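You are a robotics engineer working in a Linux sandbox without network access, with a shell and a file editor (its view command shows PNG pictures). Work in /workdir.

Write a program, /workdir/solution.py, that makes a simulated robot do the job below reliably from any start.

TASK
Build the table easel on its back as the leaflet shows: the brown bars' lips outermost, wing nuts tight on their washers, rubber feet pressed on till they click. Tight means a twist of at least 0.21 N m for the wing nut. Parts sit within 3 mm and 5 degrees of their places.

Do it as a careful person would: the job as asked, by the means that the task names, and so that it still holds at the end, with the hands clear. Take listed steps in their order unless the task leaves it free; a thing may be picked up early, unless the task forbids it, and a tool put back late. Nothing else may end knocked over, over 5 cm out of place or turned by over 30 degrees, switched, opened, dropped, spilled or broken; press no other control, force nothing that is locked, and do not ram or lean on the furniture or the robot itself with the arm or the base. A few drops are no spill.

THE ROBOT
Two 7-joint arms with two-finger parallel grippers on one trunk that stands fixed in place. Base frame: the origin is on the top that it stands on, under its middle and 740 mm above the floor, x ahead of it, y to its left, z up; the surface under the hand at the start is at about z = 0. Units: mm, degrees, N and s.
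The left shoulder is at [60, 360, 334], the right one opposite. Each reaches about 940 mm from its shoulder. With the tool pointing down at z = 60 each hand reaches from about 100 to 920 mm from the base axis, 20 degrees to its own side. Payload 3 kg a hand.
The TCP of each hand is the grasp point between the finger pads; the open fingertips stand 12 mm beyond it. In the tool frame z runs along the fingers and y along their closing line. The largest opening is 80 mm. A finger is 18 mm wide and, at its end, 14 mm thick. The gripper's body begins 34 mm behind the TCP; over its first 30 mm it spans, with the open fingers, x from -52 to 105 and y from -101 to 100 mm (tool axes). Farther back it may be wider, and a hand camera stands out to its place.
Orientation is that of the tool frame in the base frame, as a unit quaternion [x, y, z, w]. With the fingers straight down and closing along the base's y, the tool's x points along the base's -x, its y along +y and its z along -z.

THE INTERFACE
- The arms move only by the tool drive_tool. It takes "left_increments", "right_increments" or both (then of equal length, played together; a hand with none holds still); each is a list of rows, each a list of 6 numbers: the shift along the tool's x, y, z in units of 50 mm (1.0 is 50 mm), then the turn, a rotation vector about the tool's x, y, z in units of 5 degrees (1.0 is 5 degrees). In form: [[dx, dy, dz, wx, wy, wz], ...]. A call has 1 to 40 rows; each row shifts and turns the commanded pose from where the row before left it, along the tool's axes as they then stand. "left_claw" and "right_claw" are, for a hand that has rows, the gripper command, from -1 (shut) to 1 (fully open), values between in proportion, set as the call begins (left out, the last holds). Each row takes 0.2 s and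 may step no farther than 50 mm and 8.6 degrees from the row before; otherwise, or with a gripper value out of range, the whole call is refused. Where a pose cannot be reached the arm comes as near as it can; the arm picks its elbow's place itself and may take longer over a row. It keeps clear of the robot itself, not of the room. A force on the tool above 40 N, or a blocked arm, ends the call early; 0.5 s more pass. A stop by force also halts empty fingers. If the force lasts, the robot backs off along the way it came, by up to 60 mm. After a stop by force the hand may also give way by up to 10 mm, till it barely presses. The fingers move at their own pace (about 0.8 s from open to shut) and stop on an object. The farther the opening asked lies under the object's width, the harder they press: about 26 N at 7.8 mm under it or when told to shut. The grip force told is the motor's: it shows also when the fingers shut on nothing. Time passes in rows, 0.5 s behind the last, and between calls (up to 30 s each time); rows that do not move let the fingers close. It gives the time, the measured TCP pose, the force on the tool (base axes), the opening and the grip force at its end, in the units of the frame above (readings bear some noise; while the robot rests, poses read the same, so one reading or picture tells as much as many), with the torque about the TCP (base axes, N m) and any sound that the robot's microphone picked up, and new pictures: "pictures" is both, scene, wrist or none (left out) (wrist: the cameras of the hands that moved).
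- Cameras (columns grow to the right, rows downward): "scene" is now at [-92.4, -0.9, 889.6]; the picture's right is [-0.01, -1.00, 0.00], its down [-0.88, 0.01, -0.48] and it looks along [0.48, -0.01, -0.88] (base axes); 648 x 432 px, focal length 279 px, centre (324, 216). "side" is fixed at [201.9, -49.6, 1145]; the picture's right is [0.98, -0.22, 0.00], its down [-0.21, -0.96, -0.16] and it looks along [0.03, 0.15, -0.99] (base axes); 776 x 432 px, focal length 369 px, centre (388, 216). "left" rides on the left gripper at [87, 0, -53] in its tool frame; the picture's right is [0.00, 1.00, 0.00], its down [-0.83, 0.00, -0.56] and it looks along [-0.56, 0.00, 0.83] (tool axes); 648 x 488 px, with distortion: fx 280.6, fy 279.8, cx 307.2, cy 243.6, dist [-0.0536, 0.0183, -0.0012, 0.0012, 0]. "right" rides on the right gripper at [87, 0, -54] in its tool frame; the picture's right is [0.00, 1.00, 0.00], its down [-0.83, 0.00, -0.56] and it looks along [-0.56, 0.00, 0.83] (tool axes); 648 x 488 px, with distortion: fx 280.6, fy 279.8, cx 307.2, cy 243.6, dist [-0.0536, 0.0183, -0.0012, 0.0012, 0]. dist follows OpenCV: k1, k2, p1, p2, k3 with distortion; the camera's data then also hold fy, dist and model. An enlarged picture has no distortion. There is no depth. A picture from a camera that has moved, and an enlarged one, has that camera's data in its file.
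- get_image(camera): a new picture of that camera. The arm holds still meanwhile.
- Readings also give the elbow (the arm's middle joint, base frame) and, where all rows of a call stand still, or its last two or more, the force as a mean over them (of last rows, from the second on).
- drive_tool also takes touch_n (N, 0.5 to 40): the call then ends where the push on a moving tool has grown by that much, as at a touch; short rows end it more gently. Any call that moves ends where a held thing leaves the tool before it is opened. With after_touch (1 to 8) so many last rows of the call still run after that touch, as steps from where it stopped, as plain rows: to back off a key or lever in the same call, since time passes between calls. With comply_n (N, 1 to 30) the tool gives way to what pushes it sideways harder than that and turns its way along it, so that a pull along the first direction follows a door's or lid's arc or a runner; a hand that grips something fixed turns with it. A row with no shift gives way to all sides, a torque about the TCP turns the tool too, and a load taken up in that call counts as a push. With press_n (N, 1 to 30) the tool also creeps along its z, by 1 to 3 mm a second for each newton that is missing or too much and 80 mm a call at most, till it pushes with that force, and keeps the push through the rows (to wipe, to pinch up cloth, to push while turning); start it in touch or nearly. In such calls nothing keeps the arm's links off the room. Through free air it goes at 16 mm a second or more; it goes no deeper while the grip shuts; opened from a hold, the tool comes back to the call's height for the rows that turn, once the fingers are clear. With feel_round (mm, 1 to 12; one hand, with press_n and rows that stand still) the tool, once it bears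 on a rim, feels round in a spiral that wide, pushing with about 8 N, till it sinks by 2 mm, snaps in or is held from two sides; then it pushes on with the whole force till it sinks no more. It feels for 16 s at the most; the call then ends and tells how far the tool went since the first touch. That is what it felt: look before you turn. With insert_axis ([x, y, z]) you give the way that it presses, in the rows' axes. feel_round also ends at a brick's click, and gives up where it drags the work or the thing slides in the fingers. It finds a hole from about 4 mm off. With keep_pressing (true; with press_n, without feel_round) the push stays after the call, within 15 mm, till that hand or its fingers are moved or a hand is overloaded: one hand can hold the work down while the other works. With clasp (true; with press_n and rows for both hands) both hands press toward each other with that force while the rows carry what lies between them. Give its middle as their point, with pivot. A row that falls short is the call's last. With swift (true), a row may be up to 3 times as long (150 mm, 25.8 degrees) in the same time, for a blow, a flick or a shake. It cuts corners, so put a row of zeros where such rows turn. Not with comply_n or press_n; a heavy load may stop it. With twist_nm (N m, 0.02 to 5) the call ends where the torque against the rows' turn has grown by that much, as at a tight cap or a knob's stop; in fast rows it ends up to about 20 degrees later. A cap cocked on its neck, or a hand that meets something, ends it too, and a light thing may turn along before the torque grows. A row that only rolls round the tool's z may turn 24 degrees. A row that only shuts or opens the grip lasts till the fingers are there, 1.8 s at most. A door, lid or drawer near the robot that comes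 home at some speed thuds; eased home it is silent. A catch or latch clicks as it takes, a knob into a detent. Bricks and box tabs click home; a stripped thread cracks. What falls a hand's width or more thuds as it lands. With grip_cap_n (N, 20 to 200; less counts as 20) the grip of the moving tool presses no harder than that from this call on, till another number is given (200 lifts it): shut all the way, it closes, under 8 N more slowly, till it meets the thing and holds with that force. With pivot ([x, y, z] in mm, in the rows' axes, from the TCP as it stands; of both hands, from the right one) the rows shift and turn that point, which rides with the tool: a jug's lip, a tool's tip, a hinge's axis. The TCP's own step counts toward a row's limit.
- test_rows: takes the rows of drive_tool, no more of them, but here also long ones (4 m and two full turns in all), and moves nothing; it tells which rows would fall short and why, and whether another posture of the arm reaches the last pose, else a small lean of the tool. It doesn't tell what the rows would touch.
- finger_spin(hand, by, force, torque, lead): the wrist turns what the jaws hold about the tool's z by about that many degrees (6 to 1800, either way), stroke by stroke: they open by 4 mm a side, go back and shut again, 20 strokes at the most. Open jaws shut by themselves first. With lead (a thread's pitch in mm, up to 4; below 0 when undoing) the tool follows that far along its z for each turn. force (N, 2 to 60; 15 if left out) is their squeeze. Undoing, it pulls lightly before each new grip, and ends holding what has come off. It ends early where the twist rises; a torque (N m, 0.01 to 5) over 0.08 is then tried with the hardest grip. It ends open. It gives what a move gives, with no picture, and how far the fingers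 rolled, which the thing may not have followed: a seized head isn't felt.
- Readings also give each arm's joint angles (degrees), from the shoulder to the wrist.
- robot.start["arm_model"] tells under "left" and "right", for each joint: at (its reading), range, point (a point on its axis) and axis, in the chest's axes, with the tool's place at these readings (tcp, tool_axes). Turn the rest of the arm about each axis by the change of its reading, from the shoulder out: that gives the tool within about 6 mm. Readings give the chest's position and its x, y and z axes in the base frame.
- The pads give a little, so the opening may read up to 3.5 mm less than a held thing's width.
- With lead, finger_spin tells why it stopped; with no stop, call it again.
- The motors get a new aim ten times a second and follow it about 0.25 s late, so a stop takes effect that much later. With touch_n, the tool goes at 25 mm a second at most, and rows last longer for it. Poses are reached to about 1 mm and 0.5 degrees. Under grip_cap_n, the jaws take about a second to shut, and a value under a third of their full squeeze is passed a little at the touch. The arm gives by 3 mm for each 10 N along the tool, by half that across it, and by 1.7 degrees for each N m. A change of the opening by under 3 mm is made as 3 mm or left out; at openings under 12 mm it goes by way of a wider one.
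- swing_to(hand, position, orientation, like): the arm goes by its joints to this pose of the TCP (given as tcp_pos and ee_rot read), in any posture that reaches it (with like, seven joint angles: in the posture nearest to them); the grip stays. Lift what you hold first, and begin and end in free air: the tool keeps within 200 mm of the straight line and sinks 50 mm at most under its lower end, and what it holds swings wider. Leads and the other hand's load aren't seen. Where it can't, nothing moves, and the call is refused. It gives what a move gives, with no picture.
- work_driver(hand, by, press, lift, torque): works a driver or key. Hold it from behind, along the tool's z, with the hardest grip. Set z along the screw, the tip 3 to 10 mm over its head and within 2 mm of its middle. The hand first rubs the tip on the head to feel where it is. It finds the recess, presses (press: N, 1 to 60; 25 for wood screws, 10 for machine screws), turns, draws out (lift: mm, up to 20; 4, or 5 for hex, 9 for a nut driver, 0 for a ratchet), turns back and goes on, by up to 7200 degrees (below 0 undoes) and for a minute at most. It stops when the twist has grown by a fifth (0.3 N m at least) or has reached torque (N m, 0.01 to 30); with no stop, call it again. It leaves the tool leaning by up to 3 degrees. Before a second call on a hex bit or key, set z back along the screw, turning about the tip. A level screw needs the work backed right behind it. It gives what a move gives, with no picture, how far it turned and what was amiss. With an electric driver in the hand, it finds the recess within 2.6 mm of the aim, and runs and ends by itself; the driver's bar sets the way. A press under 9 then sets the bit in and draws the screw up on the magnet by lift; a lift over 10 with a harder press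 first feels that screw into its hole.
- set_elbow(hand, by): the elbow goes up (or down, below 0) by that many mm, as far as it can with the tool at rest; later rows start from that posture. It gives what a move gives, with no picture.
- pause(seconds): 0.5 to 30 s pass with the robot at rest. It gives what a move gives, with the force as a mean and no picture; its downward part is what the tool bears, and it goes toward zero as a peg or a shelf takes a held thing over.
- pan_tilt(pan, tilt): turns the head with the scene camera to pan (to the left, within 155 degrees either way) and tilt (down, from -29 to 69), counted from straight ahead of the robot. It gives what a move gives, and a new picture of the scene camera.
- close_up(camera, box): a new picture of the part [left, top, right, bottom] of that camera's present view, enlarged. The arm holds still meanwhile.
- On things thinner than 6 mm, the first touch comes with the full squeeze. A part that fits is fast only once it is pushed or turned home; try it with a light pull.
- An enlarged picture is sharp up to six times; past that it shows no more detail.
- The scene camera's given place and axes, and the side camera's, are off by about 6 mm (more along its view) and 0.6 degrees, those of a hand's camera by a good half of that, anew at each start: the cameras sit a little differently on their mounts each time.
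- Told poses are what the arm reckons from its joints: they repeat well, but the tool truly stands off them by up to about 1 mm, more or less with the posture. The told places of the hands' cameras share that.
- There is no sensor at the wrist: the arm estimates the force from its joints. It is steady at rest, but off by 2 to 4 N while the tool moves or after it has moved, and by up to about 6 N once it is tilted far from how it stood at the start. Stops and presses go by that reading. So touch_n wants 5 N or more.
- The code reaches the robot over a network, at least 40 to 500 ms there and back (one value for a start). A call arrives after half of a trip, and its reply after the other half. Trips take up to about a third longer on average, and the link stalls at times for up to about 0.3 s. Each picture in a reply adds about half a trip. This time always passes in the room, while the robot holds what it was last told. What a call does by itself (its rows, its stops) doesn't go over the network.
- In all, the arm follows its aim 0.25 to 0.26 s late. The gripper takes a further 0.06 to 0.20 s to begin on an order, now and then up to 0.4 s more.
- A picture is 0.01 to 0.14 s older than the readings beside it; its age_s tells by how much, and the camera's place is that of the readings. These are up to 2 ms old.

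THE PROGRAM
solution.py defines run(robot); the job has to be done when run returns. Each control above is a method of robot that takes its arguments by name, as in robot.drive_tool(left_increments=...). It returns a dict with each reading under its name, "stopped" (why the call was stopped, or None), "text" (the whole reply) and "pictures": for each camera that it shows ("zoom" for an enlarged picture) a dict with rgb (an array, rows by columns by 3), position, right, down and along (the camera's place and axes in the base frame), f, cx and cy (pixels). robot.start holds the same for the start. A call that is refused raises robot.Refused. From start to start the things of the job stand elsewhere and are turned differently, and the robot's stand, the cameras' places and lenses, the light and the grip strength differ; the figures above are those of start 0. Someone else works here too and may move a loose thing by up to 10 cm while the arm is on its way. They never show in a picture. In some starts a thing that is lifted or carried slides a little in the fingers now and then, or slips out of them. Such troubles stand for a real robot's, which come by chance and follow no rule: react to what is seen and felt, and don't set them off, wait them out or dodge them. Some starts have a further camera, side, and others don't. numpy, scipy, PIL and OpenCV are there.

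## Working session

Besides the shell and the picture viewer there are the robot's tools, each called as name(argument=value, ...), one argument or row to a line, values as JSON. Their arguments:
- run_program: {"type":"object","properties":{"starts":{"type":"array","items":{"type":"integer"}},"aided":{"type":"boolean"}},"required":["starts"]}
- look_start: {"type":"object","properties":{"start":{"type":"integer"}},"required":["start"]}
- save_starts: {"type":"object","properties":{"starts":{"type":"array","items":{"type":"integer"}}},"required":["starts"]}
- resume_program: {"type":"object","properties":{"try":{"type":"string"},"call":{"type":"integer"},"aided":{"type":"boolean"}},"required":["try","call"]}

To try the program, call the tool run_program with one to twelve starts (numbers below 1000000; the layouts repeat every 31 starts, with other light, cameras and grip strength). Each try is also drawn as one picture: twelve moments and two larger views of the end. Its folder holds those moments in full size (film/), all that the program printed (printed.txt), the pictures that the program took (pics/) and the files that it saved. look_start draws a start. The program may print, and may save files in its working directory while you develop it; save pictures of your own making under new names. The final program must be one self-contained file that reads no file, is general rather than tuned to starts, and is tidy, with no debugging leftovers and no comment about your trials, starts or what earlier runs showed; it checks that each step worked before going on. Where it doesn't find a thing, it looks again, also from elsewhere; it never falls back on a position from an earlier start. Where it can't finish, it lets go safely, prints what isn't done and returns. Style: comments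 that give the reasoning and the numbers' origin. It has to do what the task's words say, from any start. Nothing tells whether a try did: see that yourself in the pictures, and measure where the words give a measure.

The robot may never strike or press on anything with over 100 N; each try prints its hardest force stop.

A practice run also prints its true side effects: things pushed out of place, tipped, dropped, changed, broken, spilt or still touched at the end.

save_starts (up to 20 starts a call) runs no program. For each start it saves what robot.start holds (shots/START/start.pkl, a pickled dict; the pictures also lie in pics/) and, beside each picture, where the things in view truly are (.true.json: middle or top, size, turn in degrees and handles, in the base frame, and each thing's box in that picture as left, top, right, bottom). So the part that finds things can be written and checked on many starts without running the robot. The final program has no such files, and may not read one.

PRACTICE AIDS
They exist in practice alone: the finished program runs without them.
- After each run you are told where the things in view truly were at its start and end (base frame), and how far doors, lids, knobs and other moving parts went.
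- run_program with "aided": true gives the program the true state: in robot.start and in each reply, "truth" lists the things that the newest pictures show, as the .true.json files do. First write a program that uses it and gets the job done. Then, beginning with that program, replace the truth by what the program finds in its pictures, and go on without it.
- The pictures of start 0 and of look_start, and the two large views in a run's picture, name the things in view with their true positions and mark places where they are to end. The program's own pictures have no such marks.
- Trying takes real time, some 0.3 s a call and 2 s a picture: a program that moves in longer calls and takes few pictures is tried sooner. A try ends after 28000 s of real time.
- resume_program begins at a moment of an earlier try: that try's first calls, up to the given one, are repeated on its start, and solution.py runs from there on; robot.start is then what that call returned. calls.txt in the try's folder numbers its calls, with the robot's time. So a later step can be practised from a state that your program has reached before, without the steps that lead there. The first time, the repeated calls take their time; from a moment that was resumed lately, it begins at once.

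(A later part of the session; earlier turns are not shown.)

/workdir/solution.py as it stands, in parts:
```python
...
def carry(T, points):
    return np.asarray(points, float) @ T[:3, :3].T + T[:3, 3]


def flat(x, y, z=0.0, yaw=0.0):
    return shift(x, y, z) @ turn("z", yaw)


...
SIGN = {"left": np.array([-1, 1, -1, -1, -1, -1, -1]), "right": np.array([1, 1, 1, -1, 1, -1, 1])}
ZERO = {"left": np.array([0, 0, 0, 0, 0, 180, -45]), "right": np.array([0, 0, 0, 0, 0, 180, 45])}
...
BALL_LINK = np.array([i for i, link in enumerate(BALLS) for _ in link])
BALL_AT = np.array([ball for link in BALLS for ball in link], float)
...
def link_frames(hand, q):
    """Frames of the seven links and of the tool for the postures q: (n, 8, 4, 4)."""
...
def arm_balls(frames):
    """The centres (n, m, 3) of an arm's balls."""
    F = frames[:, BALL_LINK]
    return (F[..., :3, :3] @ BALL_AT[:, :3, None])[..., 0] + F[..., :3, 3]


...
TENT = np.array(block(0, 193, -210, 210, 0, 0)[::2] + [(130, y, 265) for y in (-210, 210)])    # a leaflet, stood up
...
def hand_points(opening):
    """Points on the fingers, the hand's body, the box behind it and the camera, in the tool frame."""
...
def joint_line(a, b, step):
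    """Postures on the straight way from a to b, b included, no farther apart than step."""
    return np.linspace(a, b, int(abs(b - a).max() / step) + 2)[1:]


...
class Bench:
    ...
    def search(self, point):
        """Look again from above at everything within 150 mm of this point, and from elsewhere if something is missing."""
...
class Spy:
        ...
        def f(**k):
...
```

```bash
cd /workdir && ./lg 036 266 1056 1400 | head -70; ./sp 036 266 1036 1130 260 | grep -B2 "stopped in row" | head -40; grep -c "fingers' way" runs/03[3-6]_*/log.txt | grep -v ":0"
```

```text
1056 1681 STEP tightening nut 4
1068 1702 locate frame 0.53 [0.12 -0.1 0]
1070 1704 TROUBLE something was in the fingers' way
1080 1722 seen ['foot'] [305 59 10] 15 foot 0.46 87 [314.69 58.72 8.05] -179
1080 1722 STEP tightening nut 4
1087 1741 locate frame 0.52 [-0.26 0.33 0]
1089 1743 TROUBLE something was in the fingers' way
1099 1763 STEP tightening nut 4
1099 1763 move frame right [250 -40 0] 150.0 
1106 1782 locate frame 0.88 [1.46 -0.32 -0]
1110 1787 grip 21.6 18.5 25.5 [0.42 -0.26 0.5]
1112 1788 in hand frame [0.37 0.12 -0.32 0.19 -0.78 0.32] 0.97
1118 1798 set down frame [0.17 -0.01 -0.72]
1122 1802 locate frame 0.88 [0.01 -0.28 0]
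1129 1820 locate frame 0.66 [-1.44 0.97 -0]
1132 1826 grip 17.3 15 22 [0.67 -0.11 0.2]
1142 1837 on stud nut 4 [0.91 -2.11 0.43 0 0 -0.07] 0.95
1181 1955 stroke 0 169 STOP opening 11.5 torque 0.12 z 54.0
1184 1963 stroke -20 2 STOP opening 11.5 torque 0.17 z 53.7
1185 1964 stroke 2 18 STOP opening 11.3 torque 0.16 z 54.0
1188 1968 on stud nut 4 None 0.58
1189 1968 locate frame 0.80 [2.08 -0.27 -0]
1190 1968 on stud nut 4 [-0.07 0.12 0.18 0 0 24.89] 0.84
1192 1972 STEP foot 1
1192 1972 move frame left [225 -200 0] -59.99 
1200 1991 locate frame 0.90 [-1.28 0.41 0]
1204 1997 grip 21.6 18.5 25.5 [0.16 0.01 0.3]
1206 1998 in hand frame [-0.09 0.05 0.07 0.03 0.03 0.29] 0.97
1212 2011 set down frame [0.45 -0.02 -0.08]
1216 2015 locate frame 0.88 [0.76 -0.32 -0]
1216 2015 fetch foot 1 right [106.27 -530.11 10] costs 1.4 0.2 2.4
1226 2032 seen ['foot'] [106 -530 10] 15 foot 0.93 0 [106.13 -530.38 0] 0
1230 2037 grip 13.9 12.5 19.5 [0.36 -0.69 0.17]
1235 2044 TROUBLE a part slipped out of the fingers
1241 2049 seen ['foot'] [110 -456 10] 13 foot 0.93 87 [114.89 -447.88 8.05] -126
1241 2049 STEP foot 1
1241 2049 fetch foot 1 right [50.89 -722.08 10] costs 1.4 0.6 2.4
1246 2059 seen ['foot'] [51 -722 10] 15 foot 0.98 0 [50.18 -721.82 0] 0
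1250 2065 grip 13.9 12.5 19.5 [0.43 -0.35 0.27]
1264 2086 in hand foot [-0.01 -0.04 0.27 0.05 -0.23 -0] 0.74
1274 2101 locate frame 0.78 [0.01 -1.05 -0]
1277 2106 grip 17.3 15 22 [0.65 0.03 0.45]
1281 2111 peg [0 0 0 0 0 0] 0.00
1283 2115 short 2.29
1284 2116 push 0.6 0.95 False
1285 2117 push -0.8 5.91 False
1286 2119 push -1.5 8.10 False
1287 2120 push -2.5 9.69 False
1288 2121 push -3.3 13.21 False
1289 2122 push -5.4 15.86 True
1294 2129 STEP foot 2
1294 2129 move frame left [250 -40 0] 150.0 
1324 2173 locate frame 0.83 [0.66 -0.67 -0]
1328 2179 grip 21.6 18.5 25.5 [0.63 0.29 -0.1]
1330 2180 in hand frame [0.23 -0.1 -0.26 -0.5 0.45 0.19] 0.97
1336 2196 set down frame [0.49 -0.4 -0.74]
1340 2200 locate frame 0.87 [0.93 -0.49 0]
1340 2200 TROUBLE no foot could be reached
1346 2210 seen ['foot'] [110 -456 10] 15 foot 0.94 87 [115.32 -448.5 8.05] -126
1347 2210 STEP foot 2
1347 2210 TROUBLE no foot could be reached
1353 2220 seen ['foot'] [109 -456 10] 14 foot 0.95 87 [115.32 -448.49 8.05] -126
1353 2220 STEP foot 2
1353 2220 TROUBLE no foot could be reached
1359 2230 seen ['foot'] [110 -457 10] 14 foot 0.95 87 [115.29 -448.48 8.05] -126
1359 2230 STEP foot 2
1359 2230 move frame left [250 -80 0] 150.0 
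1364 2241 locate frame 0.91 [0.31 -0.93 0]
1368 2247 grip 21.6 18.5 25.5 [-0.03 -0.16 0.5]
1370 2248 in hand frame [-0.33 0.08 0.1 0.16 -0.46 0.08] 0.93
1041 1656.0 close_up {camera: right,box: [18,14,648,488]} | r pNone FNone MNone oNone q[] 
1042 1657.3 {right: 1x} | r p[475.6,34.9,58] F[-0.1,-0.3,1.3] M[0.06,-0.04,0.29] o34.3 q[19,48,23,93,0,74,-150] 
1043 1658.5 {touch_n: 7,right: 8x} | r p[476.3,34.9,57.6] F[0.2,-0.8,2.5] M[0.25,-0.12,0.2] o34.3 q[19,48,23,93,0,74,-150]  / stopped in row 2 (right hand): the force on the tool changed by as much as was asked; the commanded pose now lies on the rows line,as 
--
1068 1701.9 close_up {camera: right,box: [20,15,648,488]} | r pNone FNone MNone oNone q[] 
1069 1703.2 {right: 1x} | r p[475.8,34,57.9] F[1,0,1.5] M[-0.11,-0.13,0.36] o34.3 q[28,46,12,92,9,75,-155] 
1070 1704.5 {touch_n: 7,right: 8x} | r p[476.1,34.5,55.3] F[-0.4,0.5,1.1] M[-0.11,-0.39,0.33] o34.3 q[28,46,12,92,8,74,-155]  / stopped in row 3 (right hand): the force on the tool changed by as much as was asked; the commanded pose now lies on the rows line,a
--
1087 1740.6 close_up {camera: right,box: [12,9,648,488]} | r pNone FNone MNone oNone q[] 
1088 1741.9 {right: 1x} | r p[476.2,34.6,57.5] F[-0.3,-0.2,0.3] M[0.05,-0.08,0.24] o34.3 q[24,47,17,92,5,75,-153] 
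1089 1743.2 {touch_n: 7,right: 8x} | r p[476.2,34.7,56.3] F[0.7,0.2,0.7] M[0.15,0.15,0.2] o34.3 q[24,47,18,92,4,74,-153]  / stopped in row 2 (right hand): the force on the tool changed by as much as was asked; the commanded pose now lies on the rows line,as fa
--
1116 1793.3 {right: 1x} | r p[250.8,-40,50.9] F[0.5,0.2,-1.1] M[-0.15,0.16,0.02] o21.6 q[38,13,16,158,-27,10,-70] 
1117 1795.7 {touch_n: 7,right: 8x} | r p[250.8,-40.8,21.6] F[0.9,1.1,-2.9] M[-0.26,0.18,0.04] o21.6 q[45,19,6,156,-35,5,-64] 
1118 1797.7 {touch_n: 6,right: 6x} | r p[250.7,-40.3,14.4] F[0.7,1.3,-1.5] M[-0.13,0.35,0.13] o21.6 q[47,21,4,156,-36,4,-62]  / stopped in row 6 (right hand): the force on the tool changed by as much as was asked; the commanded pose now lies on the rows line,a
runs/034_start194/log.txt:1
runs/034_start214/log.txt:1
runs/036_start259/log.txt:1
runs/036_start266/log.txt:4
runs/036_start267/log.txt:1
```

```bash
cd /workdir && grep " tent " runs/036_start266/log.txt | awk '{print $1,$2,$4,$5,$6,$7,$8,$9}' | head -40; ls runs/036_start266 runs/036_start266/film | head -40
```

```text
57 60 0.96 [ 414. -448.] 0.0 
57 60 0.95 [430. 384.] 0.0  
57 60 0.56 [206. 304.] 0.0  
85 111 0.95 [430. 384.] 0.0  
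85 111 0.94 [ 414. -448.] 0.0 
85 111 0.54 [206. 304.] 0.0  
181 234 0.95 [430. 384.] 0.0  
181 234 0.92 [ 414. -448.] 0.0 
181 234 0.54 [210. 448.] 0.0  
541 726 0.95 [430. 384.] 0.0  
541 726 0.92 [ 414. -448.] 0.0 
541 726 0.54 [210. 448.] 0.0  
686 950 0.95 [430. 384.] 0.0  
686 950 0.92 [ 414. -448.] 0.0 
686 950 0.54 [210. 448.] 0.0  
934 1435 0.92 [ 414. -448.] 0.0 
934 1435 0.9 [434. 384.] 2.0  
934 1435 0.53 [210. 448.] 0.0  
1056 1681 0.92 [ 414. -448.] 0.0 
1056 1681 0.82 [438. 384.] 2.0  
1056 1681 0.53 [210. 448.] 0.0  
1080 1722 0.92 [ 414. -448.] 0.0 
1080 1722 0.82 [438. 384.] 2.0  
1080 1722 0.53 [210. 448.] 0.0  
1099 1763 0.92 [ 414. -448.] 0.0 
1099 1763 0.82 [438. 384.] 2.0  
1099 1763 0.53 [210. 448.] 0.0  
1241 2049 0.92 [ 414. -448.] 0.0 
1241 2049 0.82 [438. 384.] 2.0  
1241 2049 0.53 [210. 448.] 0.0  
1347 2210 0.92 [ 414. -448.] 0.0 
1347 2210 0.82 [438. 384.] 2.0  
1347 2210 0.53 [210. 448.] 0.0  
1353 2220 0.92 [ 414. -448.] 0.0 
1353 2220 0.82 [438. 384.] 2.0  
1353 2220 0.53 [210. 448.] 0.0  
1359 2230 0.92 [ 414. -448.] 0.0 
1359 2230 0.82 [438. 384.] 2.0  
1359 2230 0.53 [210. 448.] 0.0  
1391 2285 0.92 [ 414. -448.] 0.0 
runs/036_start266:
calls.txt
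film
film.png
log.txt
pics
printed.txt
solution.py
spy.txt
views.pkl

runs/036_start266/film:
00_0s.png
01_49s.png
02_131s.png
03_203s.png
04_392s.png
05_605s.png
06_828s.png
07_1035s.png
08_1421s.png
09_1755s.png
10_2278s.png
11_2429s.png
```

View /workdir/runs/036_start266/film.png

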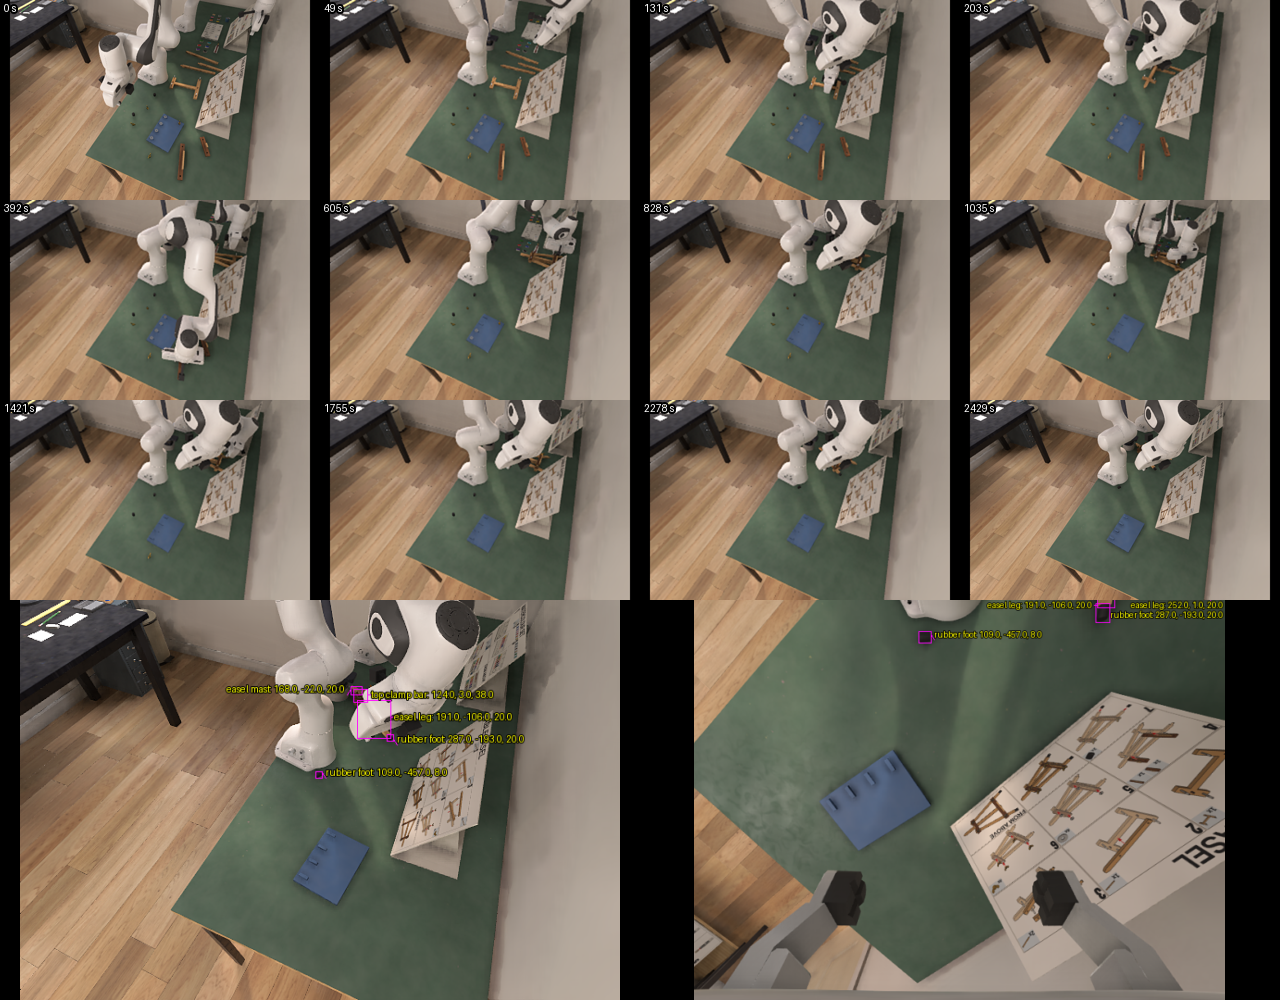

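```bash
cd /workdir && cat > t50.py <<'EOF'
import numpy as np, re, sys, glob, ast
from solution import *
# clearance of every swing from the leaflets
def qs(hand, q): return SIGN[hand]*np.array(q,float)+ZERO[hand]
for folder in sorted(glob.glob('runs/03[5-6]_start*')):
    tents=[]
    for l in open(folder+'/log.txt'):
        m=re.search(r' tent\s+([\d.]+)\s+\[\s*([-\d.]+)\s+([-\d.]+)\s*\]\s+([-\d.]+)',l)
        if m:
            s,x,y,a=map(float,m.groups())
            if s<0.68:
                if tents: break
                continue
            tents.append(ConvexHull(carry(flat(x,y,0,a),TENT)).equations)
    last={}
    worst=[]
    for l in open(folder+'/spy.txt'):
        n=int(l.split()[0])
        for m in re.finditer(r'\| ([lr]) p\[.*?q\[([-\d, .]+)\]',l):
            hand={'l':'left','r':'right'}[m.group(1)]
            q=qs(hand,[float(v) for v in m.group(2).split(',')])
            if hand in last:
                path=joint_line(last[hand],q,2) if 'swing_to' in l else q[None]
                fr=link_frames(hand,path)
                pts=np.concatenate([carry(T,hand_points(40))[None] for T in fr[:,7]])
                d=min((pts@f[:,:3].T+f[:,3]).max(-1).min() for f in tents) if tents else 999
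                b=arm_balls(fr)[:, (BALL_LINK>1)&(BALL_LINK<7)]
                e=min(((b@f[:,:3].T+f[:,3]).max(-1)-BALL_AT[(BALL_LINK>1)&(BALL_LINK<7),3]).min() for f in tents) if tents else 999
                worst.append((round(min(d,e)),n,hand[0],'sw' if 'swing_to' in l else 'row', 'hand' if d<e else 'link'))
            last[hand]=q
    print(folder[5:],len(tents),[w for w in sorted(worst)[:6] if w[0]<30])
EOF
python t50.py
```

```text
035_start218 2 [(3, 271, 'r', 'row', 'hand'), (7, 295, 'r', 'sw', 'hand'), (7, 517, 'l', 'sw', 'hand'), (8, 272, 'r', 'sw', 'hand'), (8, 294, 'r', 'sw', 'hand'), (8, 774, 'r', 'row', 'hand')]
035_start221 2 [(-42, 611, 'l', 'row', 'link'), (-41, 600, 'l', 'row', 'link'), (-41, 603, 'l', 'row', 'link'), (-39, 606, 'l', 'row', 'link'), (-38, 597, 'l', 'row', 'link'), (-38, 610, 'l', 'row', 'link')]
035_start222 2 []
035_start225 2 [(3, 921, 'r', 'sw', 'hand'), (5, 685, 'l', 'row', 'hand'), (5, 988, 'r', 'row', 'hand'), (5, 989, 'r', 'row', 'hand'), (6, 862, 'r', 'sw', 'hand'), (6, 866, 'r', 'sw', 'hand')]
035_start227 2 [(6, 969, 'r', 'row', 'hand'), (6, 970, 'r', 'row', 'hand'), (8, 654, 'l', 'sw', 'link'), (9, 878, 'l', 'sw', 'hand'), (9, 1065, 'r', 'sw', 'hand'), (12, 979, 'l', 'sw', 'link')]
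035_start228 2 [(1, 621, 'l', 'row', 'link'), (2, 618, 'l', 'row', 'link'), (2, 630, 'l', 'row', 'link'), (3, 627, 'l', 'row', 'link'), (4, 624, 'l', 'row', 'link'), (5, 676, 'l', 'sw', 'hand')]
035_start231 2 [(6, 783, 'l', 'sw', 'hand'), (8, 755, 'l', 'row', 'hand'), (9, 259, 'r', 'row', 'hand'), (9, 784, 'l', 'sw', 'hand'), (10, 522, 'r', 'row', 'hand'), (10, 523, 'r', 'row', 'hand')]
035_start232 1 [(13, 668, 'l', 'sw', 'hand'), (15, 185, 'l', 'row', 'hand'), (15, 186, 'l', 'row', 'hand'), (16, 184, 'l', 'row', 'hand'), (20, 68, 'l', 'sw', 'hand'), (20, 133, 'l', 'row', 'hand')]
035_start236 2 [(2, 671, 'r', 'sw', 'hand'), (6, 673, 'r', 'sw', 'hand'), (6, 921, 'r', 'row', 'hand'), (6, 925, 'r', 'row', 'hand'), (6, 926, 'r', 'row', 'hand'), (6, 974, 'r', 'row', 'hand')]
035_start240 2 [(9, 526, 'l', 'row', 'hand'), (9, 527, 'l', 'row', 'hand'), (9, 677, 'l', 'sw', 'hand'), (10, 235, 'r', 'sw', 'hand'), (12, 525, 'l', 'row', 'hand'), (13, 234, 'r', 'sw', 'hand')]
035_start242 2 [(6, 332, 'l', 'sw', 'hand'), (6, 736, 'r', 'sw', 'hand'), (6, 737, 'r', 'row', 'hand'), (7, 285, 'r', 'sw', 'hand'), (7, 586, 'l', 'sw', 'hand'), (7, 983, 'l', 'row', 'hand')]
035_start245 2 [(6, 1172, 'l', 'sw', 'hand'), (7, 1257, 'l', 'sw', 'hand'), (8, 656, 'r', 'row', 'hand'), (8, 856, 'l', 'sw', 'hand'), (9, 640, 'r', 'row', 'hand'), (9, 919, 'r', 'row', 'hand')]
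036_start253 2 [(4, 532, 'l', 'sw', 'hand'), (5, 647, 'l', 'row', 'hand'), (5, 648, 'l', 'row', 'hand'), (6, 819, 'l', 'row', 'hand'), (7, 653, 'r', 'sw', 'hand'), (8, 703, 'l', 'row', 'hand')]
036_start255 1 [(20, 155, 'r', 'row', 'hand'), (20, 156, 'r', 'row', 'hand'), (28, 154, 'r', 'row', 'hand')]
036_start259 2 [(9, 142, 'r', 'row', 'hand'), (9, 143, 'r', 'row', 'hand'), (9, 687, 'r', 'row', 'hand'), (12, 1135, 'l', 'row', 'hand'), (12, 1136, 'l', 'row', 'hand'), (12, 1391, 'l', 'row', 'hand')]
036_start264 2 [(7, 974, 'l', 'sw', 'hand'), (8, 138, 'r', 'sw', 'hand'), (10, 255, 'r', 'sw', 'hand'), (12, 256, 'r', 'row', 'hand'), (12, 261, 'r', 'row', 'hand'), (12, 262, 'r', 'row', 'hand')]
036_start265 2 [(0, 659, 'r', 'sw', 'hand'), (1, 378, 'r', 'sw', 'hand'), (1, 658, 'r', 'sw', 'hand'), (3, 379, 'r', 'sw', 'hand'), (3, 657, 'r', 'sw', 'hand'), (5, 567, 'l', 'sw', 'hand')]
036_start266 2 [(-2, 862, 'l', 'row', 'link'), (2, 865, 'l', 'row', 'link'), (3, 918, 'l', 'sw', 'hand'), (3, 995, 'l', 'row', 'link'), (5, 1063, 'r', 'sw', 'hand'), (5, 1259, 'r', 'sw', 'hand')]
036_start267 2 [(4, 641, 'r', 'sw', 'hand'), (5, 652, 'r', 'sw', 'hand'), (5, 802, 'l', 'sw', 'hand'), (8, 206, 'r', 'row', 'hand'), (8, 207, 'r', 'row', 'hand'), (9, 670, 'l', 'row', 'hand')]
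036_start269 2 [(3, 742, 'r', 'sw', 'hand'), (6, 360, 'r', 'sw', 'hand'), (6, 361, 'r', 'sw', 'hand'), (8, 913, 'l', 'sw', 'hand'), (9, 347, 'r', 'sw', 'hand'), (9, 943, 'l', 'sw', 'hand')]
036_start270 2 [(9, 953, 'l', 'row', 'hand'), (11, 1095, 'r', 'row', 'hand'), (11, 1104, 'r', 'row', 'hand'), (12, 233, 'r', 'row', 'hand'), (12, 234, 'r', 'row', 'hand'), (13, 1027, 'r', 'row', 'hand')]
036_start275 2 [(15, 836, 'l', 'row', 'link'), (15, 837, 'l', 'row', 'link'), (17, 850, 'r', 'row', 'hand'), (17, 851, 'r', 'row', 'hand'), (18, 216, 'r', 'row', 'hand'), (18, 217, 'r', 'row', 'hand')]
036_start277 2 [(2, 252, 'r', 'sw', 'hand'), (4, 288, 'r', 'sw', 'hand'), (5, 251, 'r', 'sw', 'hand'), (6, 886, 'r', 'row', 'hand'), (8, 460, 'l', 'row', 'link'), (8, 463, 'l', 'row', 'link')]
036_start278 2 [(7, 833, 'l', 'sw', 'hand'), (9, 707, 'r', 'row', 'hand'), (10, 905, 'r', 'row', 'hand'), (10, 906, 'r', 'row', 'hand'), (11, 536, 'l', 'row', 'hand'), (12, 709, 'r', 'row', 'hand')]
```

```bash
cd /workdir && ./sp 035 221 575 615 170 | grep -v "touch_n"; grep " tent " runs/035_start221/log.txt | awk '{print $1,$4,$5,$6,$7,$8,$9}' | grep -v " 0.[45]" | tr '\n' ';'; echo; ./sp 036 266 845 870 170 | grep twist
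```

```text
576 845.0 {twist_nm: 0.5,left_claw: -1,left: 11x} | l p[542.6,148.3,58.8] F[0.1,-0.4,2.4] M[0,-0.31,-0.16] o12.2 q[22,25,1,131,-1,24,-190] 
577 848.7 {left_claw: -0.52,left: 14x} | l p[542.1,148.4,81.5] F[1.7,0.2,0.2] M[0.03,0.06,-0.01] o19.1 q[57,26,-30,131,27,29,-28] 
579 853.4 {twist_nm: 0.5,left_claw: -1,left: 11x} | l p[542.7,148,58] F[0.9,-0.8,3.1] M[0.18,-0.1,-0.09] o12.2 q[18,26,6,131,-6,24,-186] 
580 857.1 {left_claw: -0.52,left: 14x} | l p[542.3,148.5,80.8] F[-0.2,-0.9,-0.3] M[0.16,-0.18,-0.04] o19.1 q[52,25,-27,131,24,29,-27] 
582 861.8 {twist_nm: 0.5,left_claw: -1,left: 11x} | l p[542.3,148.2,58.1] F[0.8,-0.2,1.7] M[0.16,-0.02,-0.02] o11.9 q[12,26,10,131,-11,24,-182] 
583 865.4 {left_claw: -0.52,left: 14x} | l p[541.9,148.2,79.8] F[0.4,-0.1,-1.4] M[0.12,-0.1,-0.06] o19.1 q[46,24,-20,131,18,27,-22] 
585 870.1 {twist_nm: 0.5,left_claw: -1,left: 11x} | l p[542,148.5,57.5] F[-0.1,1.8,3.2] M[-0.01,-0.22,-0.04] o11.6 q[6,27,16,131,-17,25,-178] 
586 873.8 {left_claw: -0.52,left: 14x} | l p[542.4,148.5,78.6] F[-1.5,-0.4,-1.2] M[0.03,-0.29,-0.09] o19.5 q[40,23,-15,131,13,27,-19] 
588 878.4 {twist_nm: 0.5,left_claw: -1,left: 11x} | l p[542.6,147.9,57.2] F[-1.5,-1.3,3] M[0.04,-0.28,0.03] o11.2 q[1,28,21,130,-23,25,-174] 
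589 882.1 {left_claw: -0.52,left: 14x} | l p[541.9,148.6,78.8] F[0,0.9,-1.3] M[-0.07,-0.19,-0.05] o19.1 q[35,23,-11,132,9,26,-16] 
591 887.2 {twist_nm: 0.5,left_claw: -1,left: 11x} | l p[542.6,148.1,56.7] F[0.7,0.8,0.5] M[0.01,-0.21,-0.01] o11.2 q[-4,29,25,130,-27,27,-171] 
592 890.9 {left_claw: -0.52,left: 14x} | l p[542.6,149,78.3] F[-0.4,0.5,-0.9] M[-0.05,-0.13,0.02] o19.1 q[28,22,-4,132,4,26,-13] 
594 895.6 {twist_nm: 0.5,left_claw: -1,left: 11x} | l p[542.2,148.3,55.5] F[-1,0.5,1.9] M[0.14,-0.19,-0.07] o11.6 q[-10,30,30,129,-33,28,-167] 
595 899.2 {left_claw: -0.52,left: 14x} | l p[542,148.6,78.1] F[-1.2,-0.2,-0.3] M[0.09,-0.28,-0.07] o18.5 q[23,22,0,132,0,26,-10] 
597 903.9 {twist_nm: 0.5,left_claw: -1,left: 11x} | l p[542.2,148.3,55.5] F[-1.3,1.5,3.9] M[0.09,-0.26,0.01] o11.6 q[-14,32,34,129,-37,29,-164] 
598 907.5 {left_claw: -0.52,left: 14x} | l p[542.6,148.8,77.6] F[-0.1,-0.1,-1.5] M[0.02,-0.28,-0.07] o19.5 q[18,23,6,132,-4,26,-7] 
600 912.3 {twist_nm: 0.5,left_claw: -1,left: 11x} | l p[542.4,148.1,54.9] F[0.6,-1.4,0.8] M[0,0.07,0.07] o11.6 q[-17,33,37,128,-42,30,-162] 
601 915.9 {left_claw: -0.52,left: 14x} | l p[542.6,148.5,76.7] F[-1.9,0.3,0] M[-0.01,-0.34,-0.15] o19.5 q[14,23,9,132,-7,26,-5] 
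603 920.5 {twist_nm: 0.5,left_claw: -1,left: 11x} | l p[542.2,148,54.3] F[0.7,0.2,1.2] M[0.2,0.03,-0.01] o11.6 q[-20,35,40,128,-44,31,-159] 
604 924.2 {left_claw: -0.52,left: 14x} | l p[542.1,148.6,76.6] F[-1.6,0.1,-1.4] M[0,-0.29,0.05] o19.5 q[12,23,11,131,-10,26,-3] 
606 929.1 {twist_nm: 0.5,left_claw: -1,left: 11x} | l p[542,148.1,53.7] F[-1,-0.2,2.6] M[0.1,-0.22,-0.08] o11.6 q[-22,36,42,128,-47,33,-158] 
607 932.8 {left_claw: -0.52,left: 14x} | l p[542.2,148.4,75.7] F[-1.1,1.3,-1.9] M[-0.05,-0.28,0.02] o19.5 q[9,24,13,131,-12,26,-2] 
609 937.3 {twist_nm: 0.5,left_claw: -1,left: 11x} | l p[542.3,147.8,53.3] F[-2.6,-0.3,-0.2] M[-0.06,-0.44,-0.28] o11.6 q[-13,32,34,129,-38,29,-102]  / stopped in row 9 (l
610 938.7 {twist_nm: 0.5,left_claw: -1,left: 6x} | l p[542.3,147.6,54] F[-0.9,-1.8,-0.4] M[0.14,-0.17,-0.12] o11.6 q[-15,32,35,129,-39,29,-108]  / stopped in row 4 (left 
611 940.2 {twist_nm: 0.5,left_claw: -1,left: 6x} | l p[542.8,147.1,54.9] F[-1.1,-0.6,-1.6] M[-0.07,-0.29,-0.05] o11.2 q[-17,33,37,128,-41,30,-119]  / stopped in row 5 (le
612 942.2 {left_claw: -0.52,left: 6x} | l p[542.4,147.8,90.4] F[-0.1,-2.4,-1] M[0.3,-0.06,-0.19] o19.1 q[-21,28,42,130,-36,33,-123] 
613 943.5 pause {seconds: 0.6} 
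614 943.5 close_up {camera: left,box: [245,230,382,333]} | l pNone FNone MNone oNone q[] 
615 944.9 {right_claw: -0.16,right: 1x} | r p[310.6,59,24] F[0.3,0.6,1.8] M[-0.2,-0.13,0.25] o33.7 q[51,27,6,137,-10,16,63] 
57 0.98 [ 494. -328.] -2.0 ;57 0.89 [430. 484.] 0.0  ;764 0.98 [ 494. -328.] -2.0 ;764 0.89 [430. 484.] 0.0  ;805 0.98 [ 494. -328.] -2.0 ;805 0.89 [430. 484.] 0.0  ;
847 1281.1 {twist_nm: 0.5,left_claw: -1,left: 11x} | l p[438,30.3,56.4] F[0.3,0.7,4.6] M[-0.06,0.27,0.01] o11.3 q[-8,34,44,133,-48,31,-102] 
850 1290.1 {twist_nm: 0.5,left_claw: -1,left: 11x} | l p[438,30.6,56.1] F[1.3,2,3] M[-0.15,0.27,0.09] o11.3 q[-9,34,45,132,-50,32,-100] 
853 1298.8 {twist_nm: 0.5,left_claw: -1,left: 11x} | l p[438,30.3,55.4] F[1.1,1.1,4.6] M[-0.13,0.3,0.12] o11.5 q[-12,36,48,132,-53,34,-98] 
856 1307.5 {twist_nm: 0.5,left_claw: -1,left: 11x} | l p[438,30,55.1] F[0.5,1.6,3.1] M[-0.05,0.18,0.07] o11.3 q[-13,37,49,132,-54,34,-98] 
859 1316.2 {twist_nm: 0.5,left_claw: -1,left: 11x} | l p[437.8,29.8,54.7] F[0.7,1.9,3.4] M[-0.08,0.22,0.06] o11.3 q[-14,38,50,132,-56,35,-97] 
862 1324.8 {twist_nm: 0.5,left_claw: -1,left: 11x} | l p[438.3,30.1,53.7] F[-0.5,0,4] M[0,0.21,0.16] o11.5 q[-15,39,50,131,-56,36,-97] 
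865 1333.8 {twist_nm: 0.5,left_claw: -1,left: 11x} | l p[438.6,30.1,53.7] F[2.7,-0.7,0.2] M[0.02,0.29,0.12] o11.5 q[-14,39,50,131,-56,35,-89]  / stopped in row 11 (left h
868 1341.8 {twist_nm: 0.5,left_claw: -1,left: 13x} | l p[439.1,30.6,54.1] F[0.8,1.3,1.5] M[-0.24,0.29,0.07] o11.3 q[14,26,23,135,-26,23,58]  / stopped in row 6 (left hand
869 1343.3 {twist_nm: 0.5,left_claw: -1,left: 10x} | l p[439.2,30.3,54.3] F[1.7,0.6,1.8] M[-0.27,0.4,0.12] o11.5 q[12,26,25,135,-28,24,47]  / stopped in row 4 (left hand)
```

```bash
cd /workdir && cat t49.py; cat dry.py | head -150; ./lg 036 255 100 200 | head -40
```

```text
from dry import *
r,job,last=state(36,255,160,1); B=job.bench
B.parts.remove(B.of_kind('mast')[0]); leg=min(B.of_kind('leg'),key=lambda p:p.middle[1]); leg.T=last['leg']
print([(p.kind,p.middle.round()) for p in B.parts if p.kind in WOOD])
step=STEPS[1]; site=job.site()
for hand,load_ in plain_offers('leg')[0]:
    T=site.F@step.place; tool=T@inv(load_.T); print(hand,site.loose.headroom(T,load_.shape.cloud),site.space.takes(tool,38),step.way(site,hand,load_) is not None)
print('picks',[len(list(job.picks(job.frame,firm=f))) for f in (True,False)],len(grasps(job.frame,B.space())))
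print('places',len(list(itertools.islice(job.workplaces(),400))))
import dbg,sys,lay,traceback
from dbg import *
EV=[]
def nt(*a,level=1):
    if a[0] in('fetch','move','TROUBLE'): EV.append(a)
dbg.note=nt
class Fake:
    class Refused(Exception): pass
    def __init__(s):
        s.q={h:parked_posture(h) for h in HANDS}; s.o={h:80. for h in HANDS}; s.start=s.reply(); s.start['pictures']={h:None for h in HANDS}; s.n=dict(rows=0,swing=0)
    def reply(s,text=''):
        r=dict(stopped=None,text=text)
        for h in HANDS:
            T=link_frames(h,s.q[h])[0,7]; r.update({h+'_tcp_pos':T[:3,3],h+'_ee_rot':Rotation.from_matrix(T[:3,:3]).as_quat(),h+'_joint angles':(s.q[h]-ZERO[h])*SIGN[h],h+'_opening':s.o[h]})
        return r
    def pause(s,**k): return s.reply()
    def test_rows(s,**k): return dict(text='')
    def drive_tool(s,**k):
        h='left' if 'left_increments' in k else 'right'; T=link_frames(h,s.q[h])[0,7]; P=[]
        for r in k[h+'_increments']: T=T@twist(np.array(r)*(50,50,50,5,5,5)); P.append(T)
        p=glide(h,s.q[h],P+[T,T]); s.n['rows']+=len(P)
        if h+'_claw' in k: s.o[h]=max((k[h+'_claw']+1)*40,15)
        if ((p[-1]<RANGE[:,0])|(p[-1]>RANGE[:,1])).any():
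            EV.append(('TROUBLE','limit %s %s'%(s.q[h].round(),p[-2].round()))); q=s.q[h]
            for B in P:
                Q=solve_arm(h,B)
                if not len(Q) or abs(Q-q).max(1).min()>40: s.q[h]=q; return s.reply('out of reach')
                q=Q[abs(Q-q).max(1).argmin()]
            p=[q]
        s.q[h]=p[-1]; return s.reply()
    def swing_to(s,hand,like,**k): s.q[hand]=np.array(like)*SIGN[hand]+ZERO[hand]; s.n['swing']+=1; return s.reply()
Bench.locate=lambda *a: None
Bench.measure=lambda *a: None
Arm.look=lambda *a: None
Arm.measure_load=lambda s,*a: (s.load.T,1.0)
Bench.search=lambda *a: None
def close_on(self,arm,tool,*a): arm.go(tool); arm.grip(0)
Handler.close_on=close_on
def simple(self,job,way):
    arm=job.arms[way.plan.hand]
    if isinstance(self,Tighten):
        h=job.hold(job.frame,way.holder); plan=next(iter(self.strokes(job.site(),arm.hand,h.q)),None)
        if not plan: raise Trouble('no room to turn')
        arm.travel(job.bench.space(),plan); arm.go(*plan.poses[1:]); h.let_go(); h.rise(56); EV.append(('fetch','T',arm.hand,0,'%.1f %.1f'%(plan.cost,way.holder.cost))); return
    arm.travel(job.bench.space(),way.plan)
    if way.holder: arm.anchored=True; h=job.hold(job.frame,*assorted([way.holder,*holders(job.site(),way.plan,self.spots)]))
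    arm.go(*way.plan.poses[1:]); arm.let_go(); arm.rise(55)
    if way.holder: h.let_go(); h.rise(56)
for c in (Lay,Thread,Tighten,Press): c.carry_out=simple
def surveyed(i):
    for f in sorted(glob.glob('runs/*/views.pkl'),reverse=True):
        if int(f.split('start')[1].split('/')[0])%31==i and int(f[5:8])>=28:
            e=pickle.load(open(f,'rb'))['extra']
            if e:
                H=e['heights']; old=int(f[5:8])<34
                if old: H=H*(1-footprint(ROBOT_FEET,12)); e['tall'][0]=e['tall'][0]+(0,0,0,15)
                P=[Part(k,SHAPES[k],T,sc) for k,T,sc in e['parts']]
                if int(f[5:8])<35:
                    H[(GRID[...,0]>560)&(GRID[...,1]<200)]=0
                    for p in P:
                        if p.kind in('nut','foot') and p.floor<1 and any((abs(carry(inv(b.T),p.middle)[:2])<(100,70)).all() for b in P if b.kind=='board'): p.T=raised(p.T,9)
                        if p.kind=='washer' and p.floor>5: p.T[2,3]=17
                return P,Space(H.repeat(4,0).repeat(4,1),e['tall']).plus(ROBOT_FEET),e['table'].repeat(4,0).repeat(4,1)
def setup(i):
    r=Fake(); job=Job(r); s=surveyed(i)
    job.bench.parts,job.bench.room,job.bench.table=s or (*scene(i),np.ones(MAP_SIZE,np.uint8)); job.bench.survey=lambda: None
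    return r,job
def scene(i):
    tr=lay.truth(i); parts=[]; tall=[np.array([(-1,0,0,710.)])]
    for t in tr:
        k=t['name'].split()[-1]; c=np.array(t['centre']); yaw=t['yaw']
        if k=='leaflet': tall.append(ConvexHull(carry(flat(*c[:2],0,yaw+90 if np.cos(np.radians(yaw+90))>0 else yaw-90)@shift(-96.5),TENT)).equations)
        if k not in KIND: continue
        r=np.eye(4)
        if k=='nut' and t['tilt']>30: r=RESTS[k][1 if t['tilt']>80 else 2]
        if k=='foot' and t['tilt']>30: r=RESTS[k][1]
        if k=='leg': yaw-=0
        z={'washer':17,'board':0}.get(k,9 if k in('nut','foot') and c[2]>15 else 0)
        parts.append(Part(k,SHAPES[k],flat(*c[:2],z,yaw+180*(k=='ledge'))@SHAPES[k].resting(r)))
    W=[p for p in parts if p.kind=='washer']; parts=[p for p in parts if p.kind!='board']
    if len(W)<4: W=[Part('washer',SHAPES['washer'],flat(242,y,17,90)) for y in(-92,-144,-196,-248)]; parts=[p for p in parts if p.kind!='washer']+W; EV.append(('madeup',))
    m=np.mean([w.T[:3,3] for w in W],0); parts.append(Part('board',SHAPES['board'],flat(*m[:2],0,heading(W[0].T[:,0])+180)@shift(0,48)))
    for k,n in(('nut',4),('foot',2)):
        for j in range(n-sum(p.kind==k for p in parts)): parts.append(Part(k,SHAPES[k],flat(420+40*j,m[1]-200-50*(k=='nut'),0))); EV.append(('madeup',))
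    if len(tall)==1: tall.append(ConvexHull(carry(flat(485,max([m[1]+250]+[p.middle[1]+270 for p in parts if p.middle[0]>440 and p.kind in('nut','bar','foot','ledge') and p.middle[1]<m[1]+250])),TENT)).equations)
    my=[p for p in parts if p.kind=='mast'][0].middle[1]
    room=Space(None,tall).plus([np.array(block(215,320,my+45,my+200,0,22))]+[lathe([(75,0),(75,60)],shift(45,y)) for y in(360,-360)])
    return parts,room
if __name__=='__main__':
  for i in map(int,sys.argv[1:]):
    EV.clear(); t0=time.time(); r,job=setup(i)
    try: tr=job.build(); job.stand_back()
    except Exception: tr=' '.join(traceback.format_exc().splitlines()[-3:])
    print(i,'done',job.done,tr,'cpu %.0f'%(time.time()-t0),r.n,' '.join({'fetch':lambda a:a[2][0]+('' if max(map(float,a[4].replace("costs","").split()[-2:]))<4 else "!"),'move':lambda a:'[%s %s %d,%d,%d%s]'%(a[1],a[2][0],*a[3][:2],a[4],' '+a[5] if len(a)>5 and a[5] else ''),'TROUBLE':lambda a:'<%s>'%a[1],'madeup':lambda a:'?'}[a[0]](a) for a in EV),flush=True)
def state(run,s,upto,done):
    """The job as it stood at call upto, from the last sightings before that."""
    c=load(run,s); e=c['extra']; r=Fake(); job=Job(r); B=job.bench; B.survey=lambda: None
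    B.room=Space(e['heights'].repeat(4,0).repeat(4,1),e['tall']).plus(ROBOT_FEET); B.table=e['table'].repeat(4,0).repeat(4,1)
    B.parts=[Part(k,SHAPES[k],T,sc) for k,T,sc in e['parts']]
    for _ in range(done): job.advance(1)
    last={}
    for d in c['views']:
        if d['n']<=upto and d['name'] in('locate','clue') and d.get('kind') and d['score']>0.55: last[d['kind']]=d['T1']
    job.frame.T=last['frame']
    return r,job,last
104 145 laid mast [-0.24 0.4 0.17 -0 0.11 -0.08] 0.7 0.90
104 145 STEP first leg
104 145 fetch first leg right [293.38 368.45 6] costs 0.4 2.7 0.2
111 160 locate leg 0.91 [-0.02 -0.74 0]
115 166 grip 0.0 14.5 21.5 [1.24 -0.56 -0.5]
115 166 TROUBLE the fingers did not close on the part as they should
125 182 seen ['leg'] [340 464 10] 75 leg 0.88 0 [364.37 467.64 0] 0
126 182 seen ['leg'] [234 317 10] 63 leg 0.85 0 [236.34 315.85 0] 0
127 182 seen ['foot'] [305 659 10] 15 foot 0.45 87 [298.08 662.68 8.05] -5
127 182 STEP first leg
127 182 fetch first leg right [211.63 322.16 6] costs 1.2 0.9 0.3
135 205 locate leg 0.63 [-0.12 -0.92 0]
135 205 seen ['leg'] [212 322 6] 15 leg 0.71 0 [236.22 314.97 0] 0
139 211 grip 17.2 14.5 21.5 [0.45 -0.58 0.05]
141 212 in hand leg [-1.38 -0.06 -0.32 -0.04 0.16 0.08] 0.84
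149 223 in hand leg [0.77 0.83 -0.17 -0.02 -0.14 -0.48] 0.13
149 223 TROUBLE the first leg has slid too far in the fingers
155 234 set down leg [0.69 0.06 0.54]
159 239 locate leg 0.98 [0.79 0.47 0]
159 239 STEP first leg
159 239 TROUBLE no place was found for the easel
159 239 STEP first leg
159 239 TROUBLE no place was found for the easel
159 239 STEP first leg
159 239 TROUBLE no place was found for the easel
159 239 STEP first leg
159 239 TROUBLE no place was found for the easel
159 239 STEP first leg
159 239 TROUBLE no place was found for the easel
159 239 STEP first leg
159 239 TROUBLE no place was found for the easel
159 239 STEP first leg
159 239 TROUBLE no place was found for the easel
159 239 STEP first leg
159 239 TROUBLE no place was found for the easel
159 239 STEP first leg
159 239 TROUBLE no place was found for the easel
159 239 STEP first leg
159 239 TROUBLE no place was found for the easel
161 276 RESULT 1 19 no place was found for the easel
```

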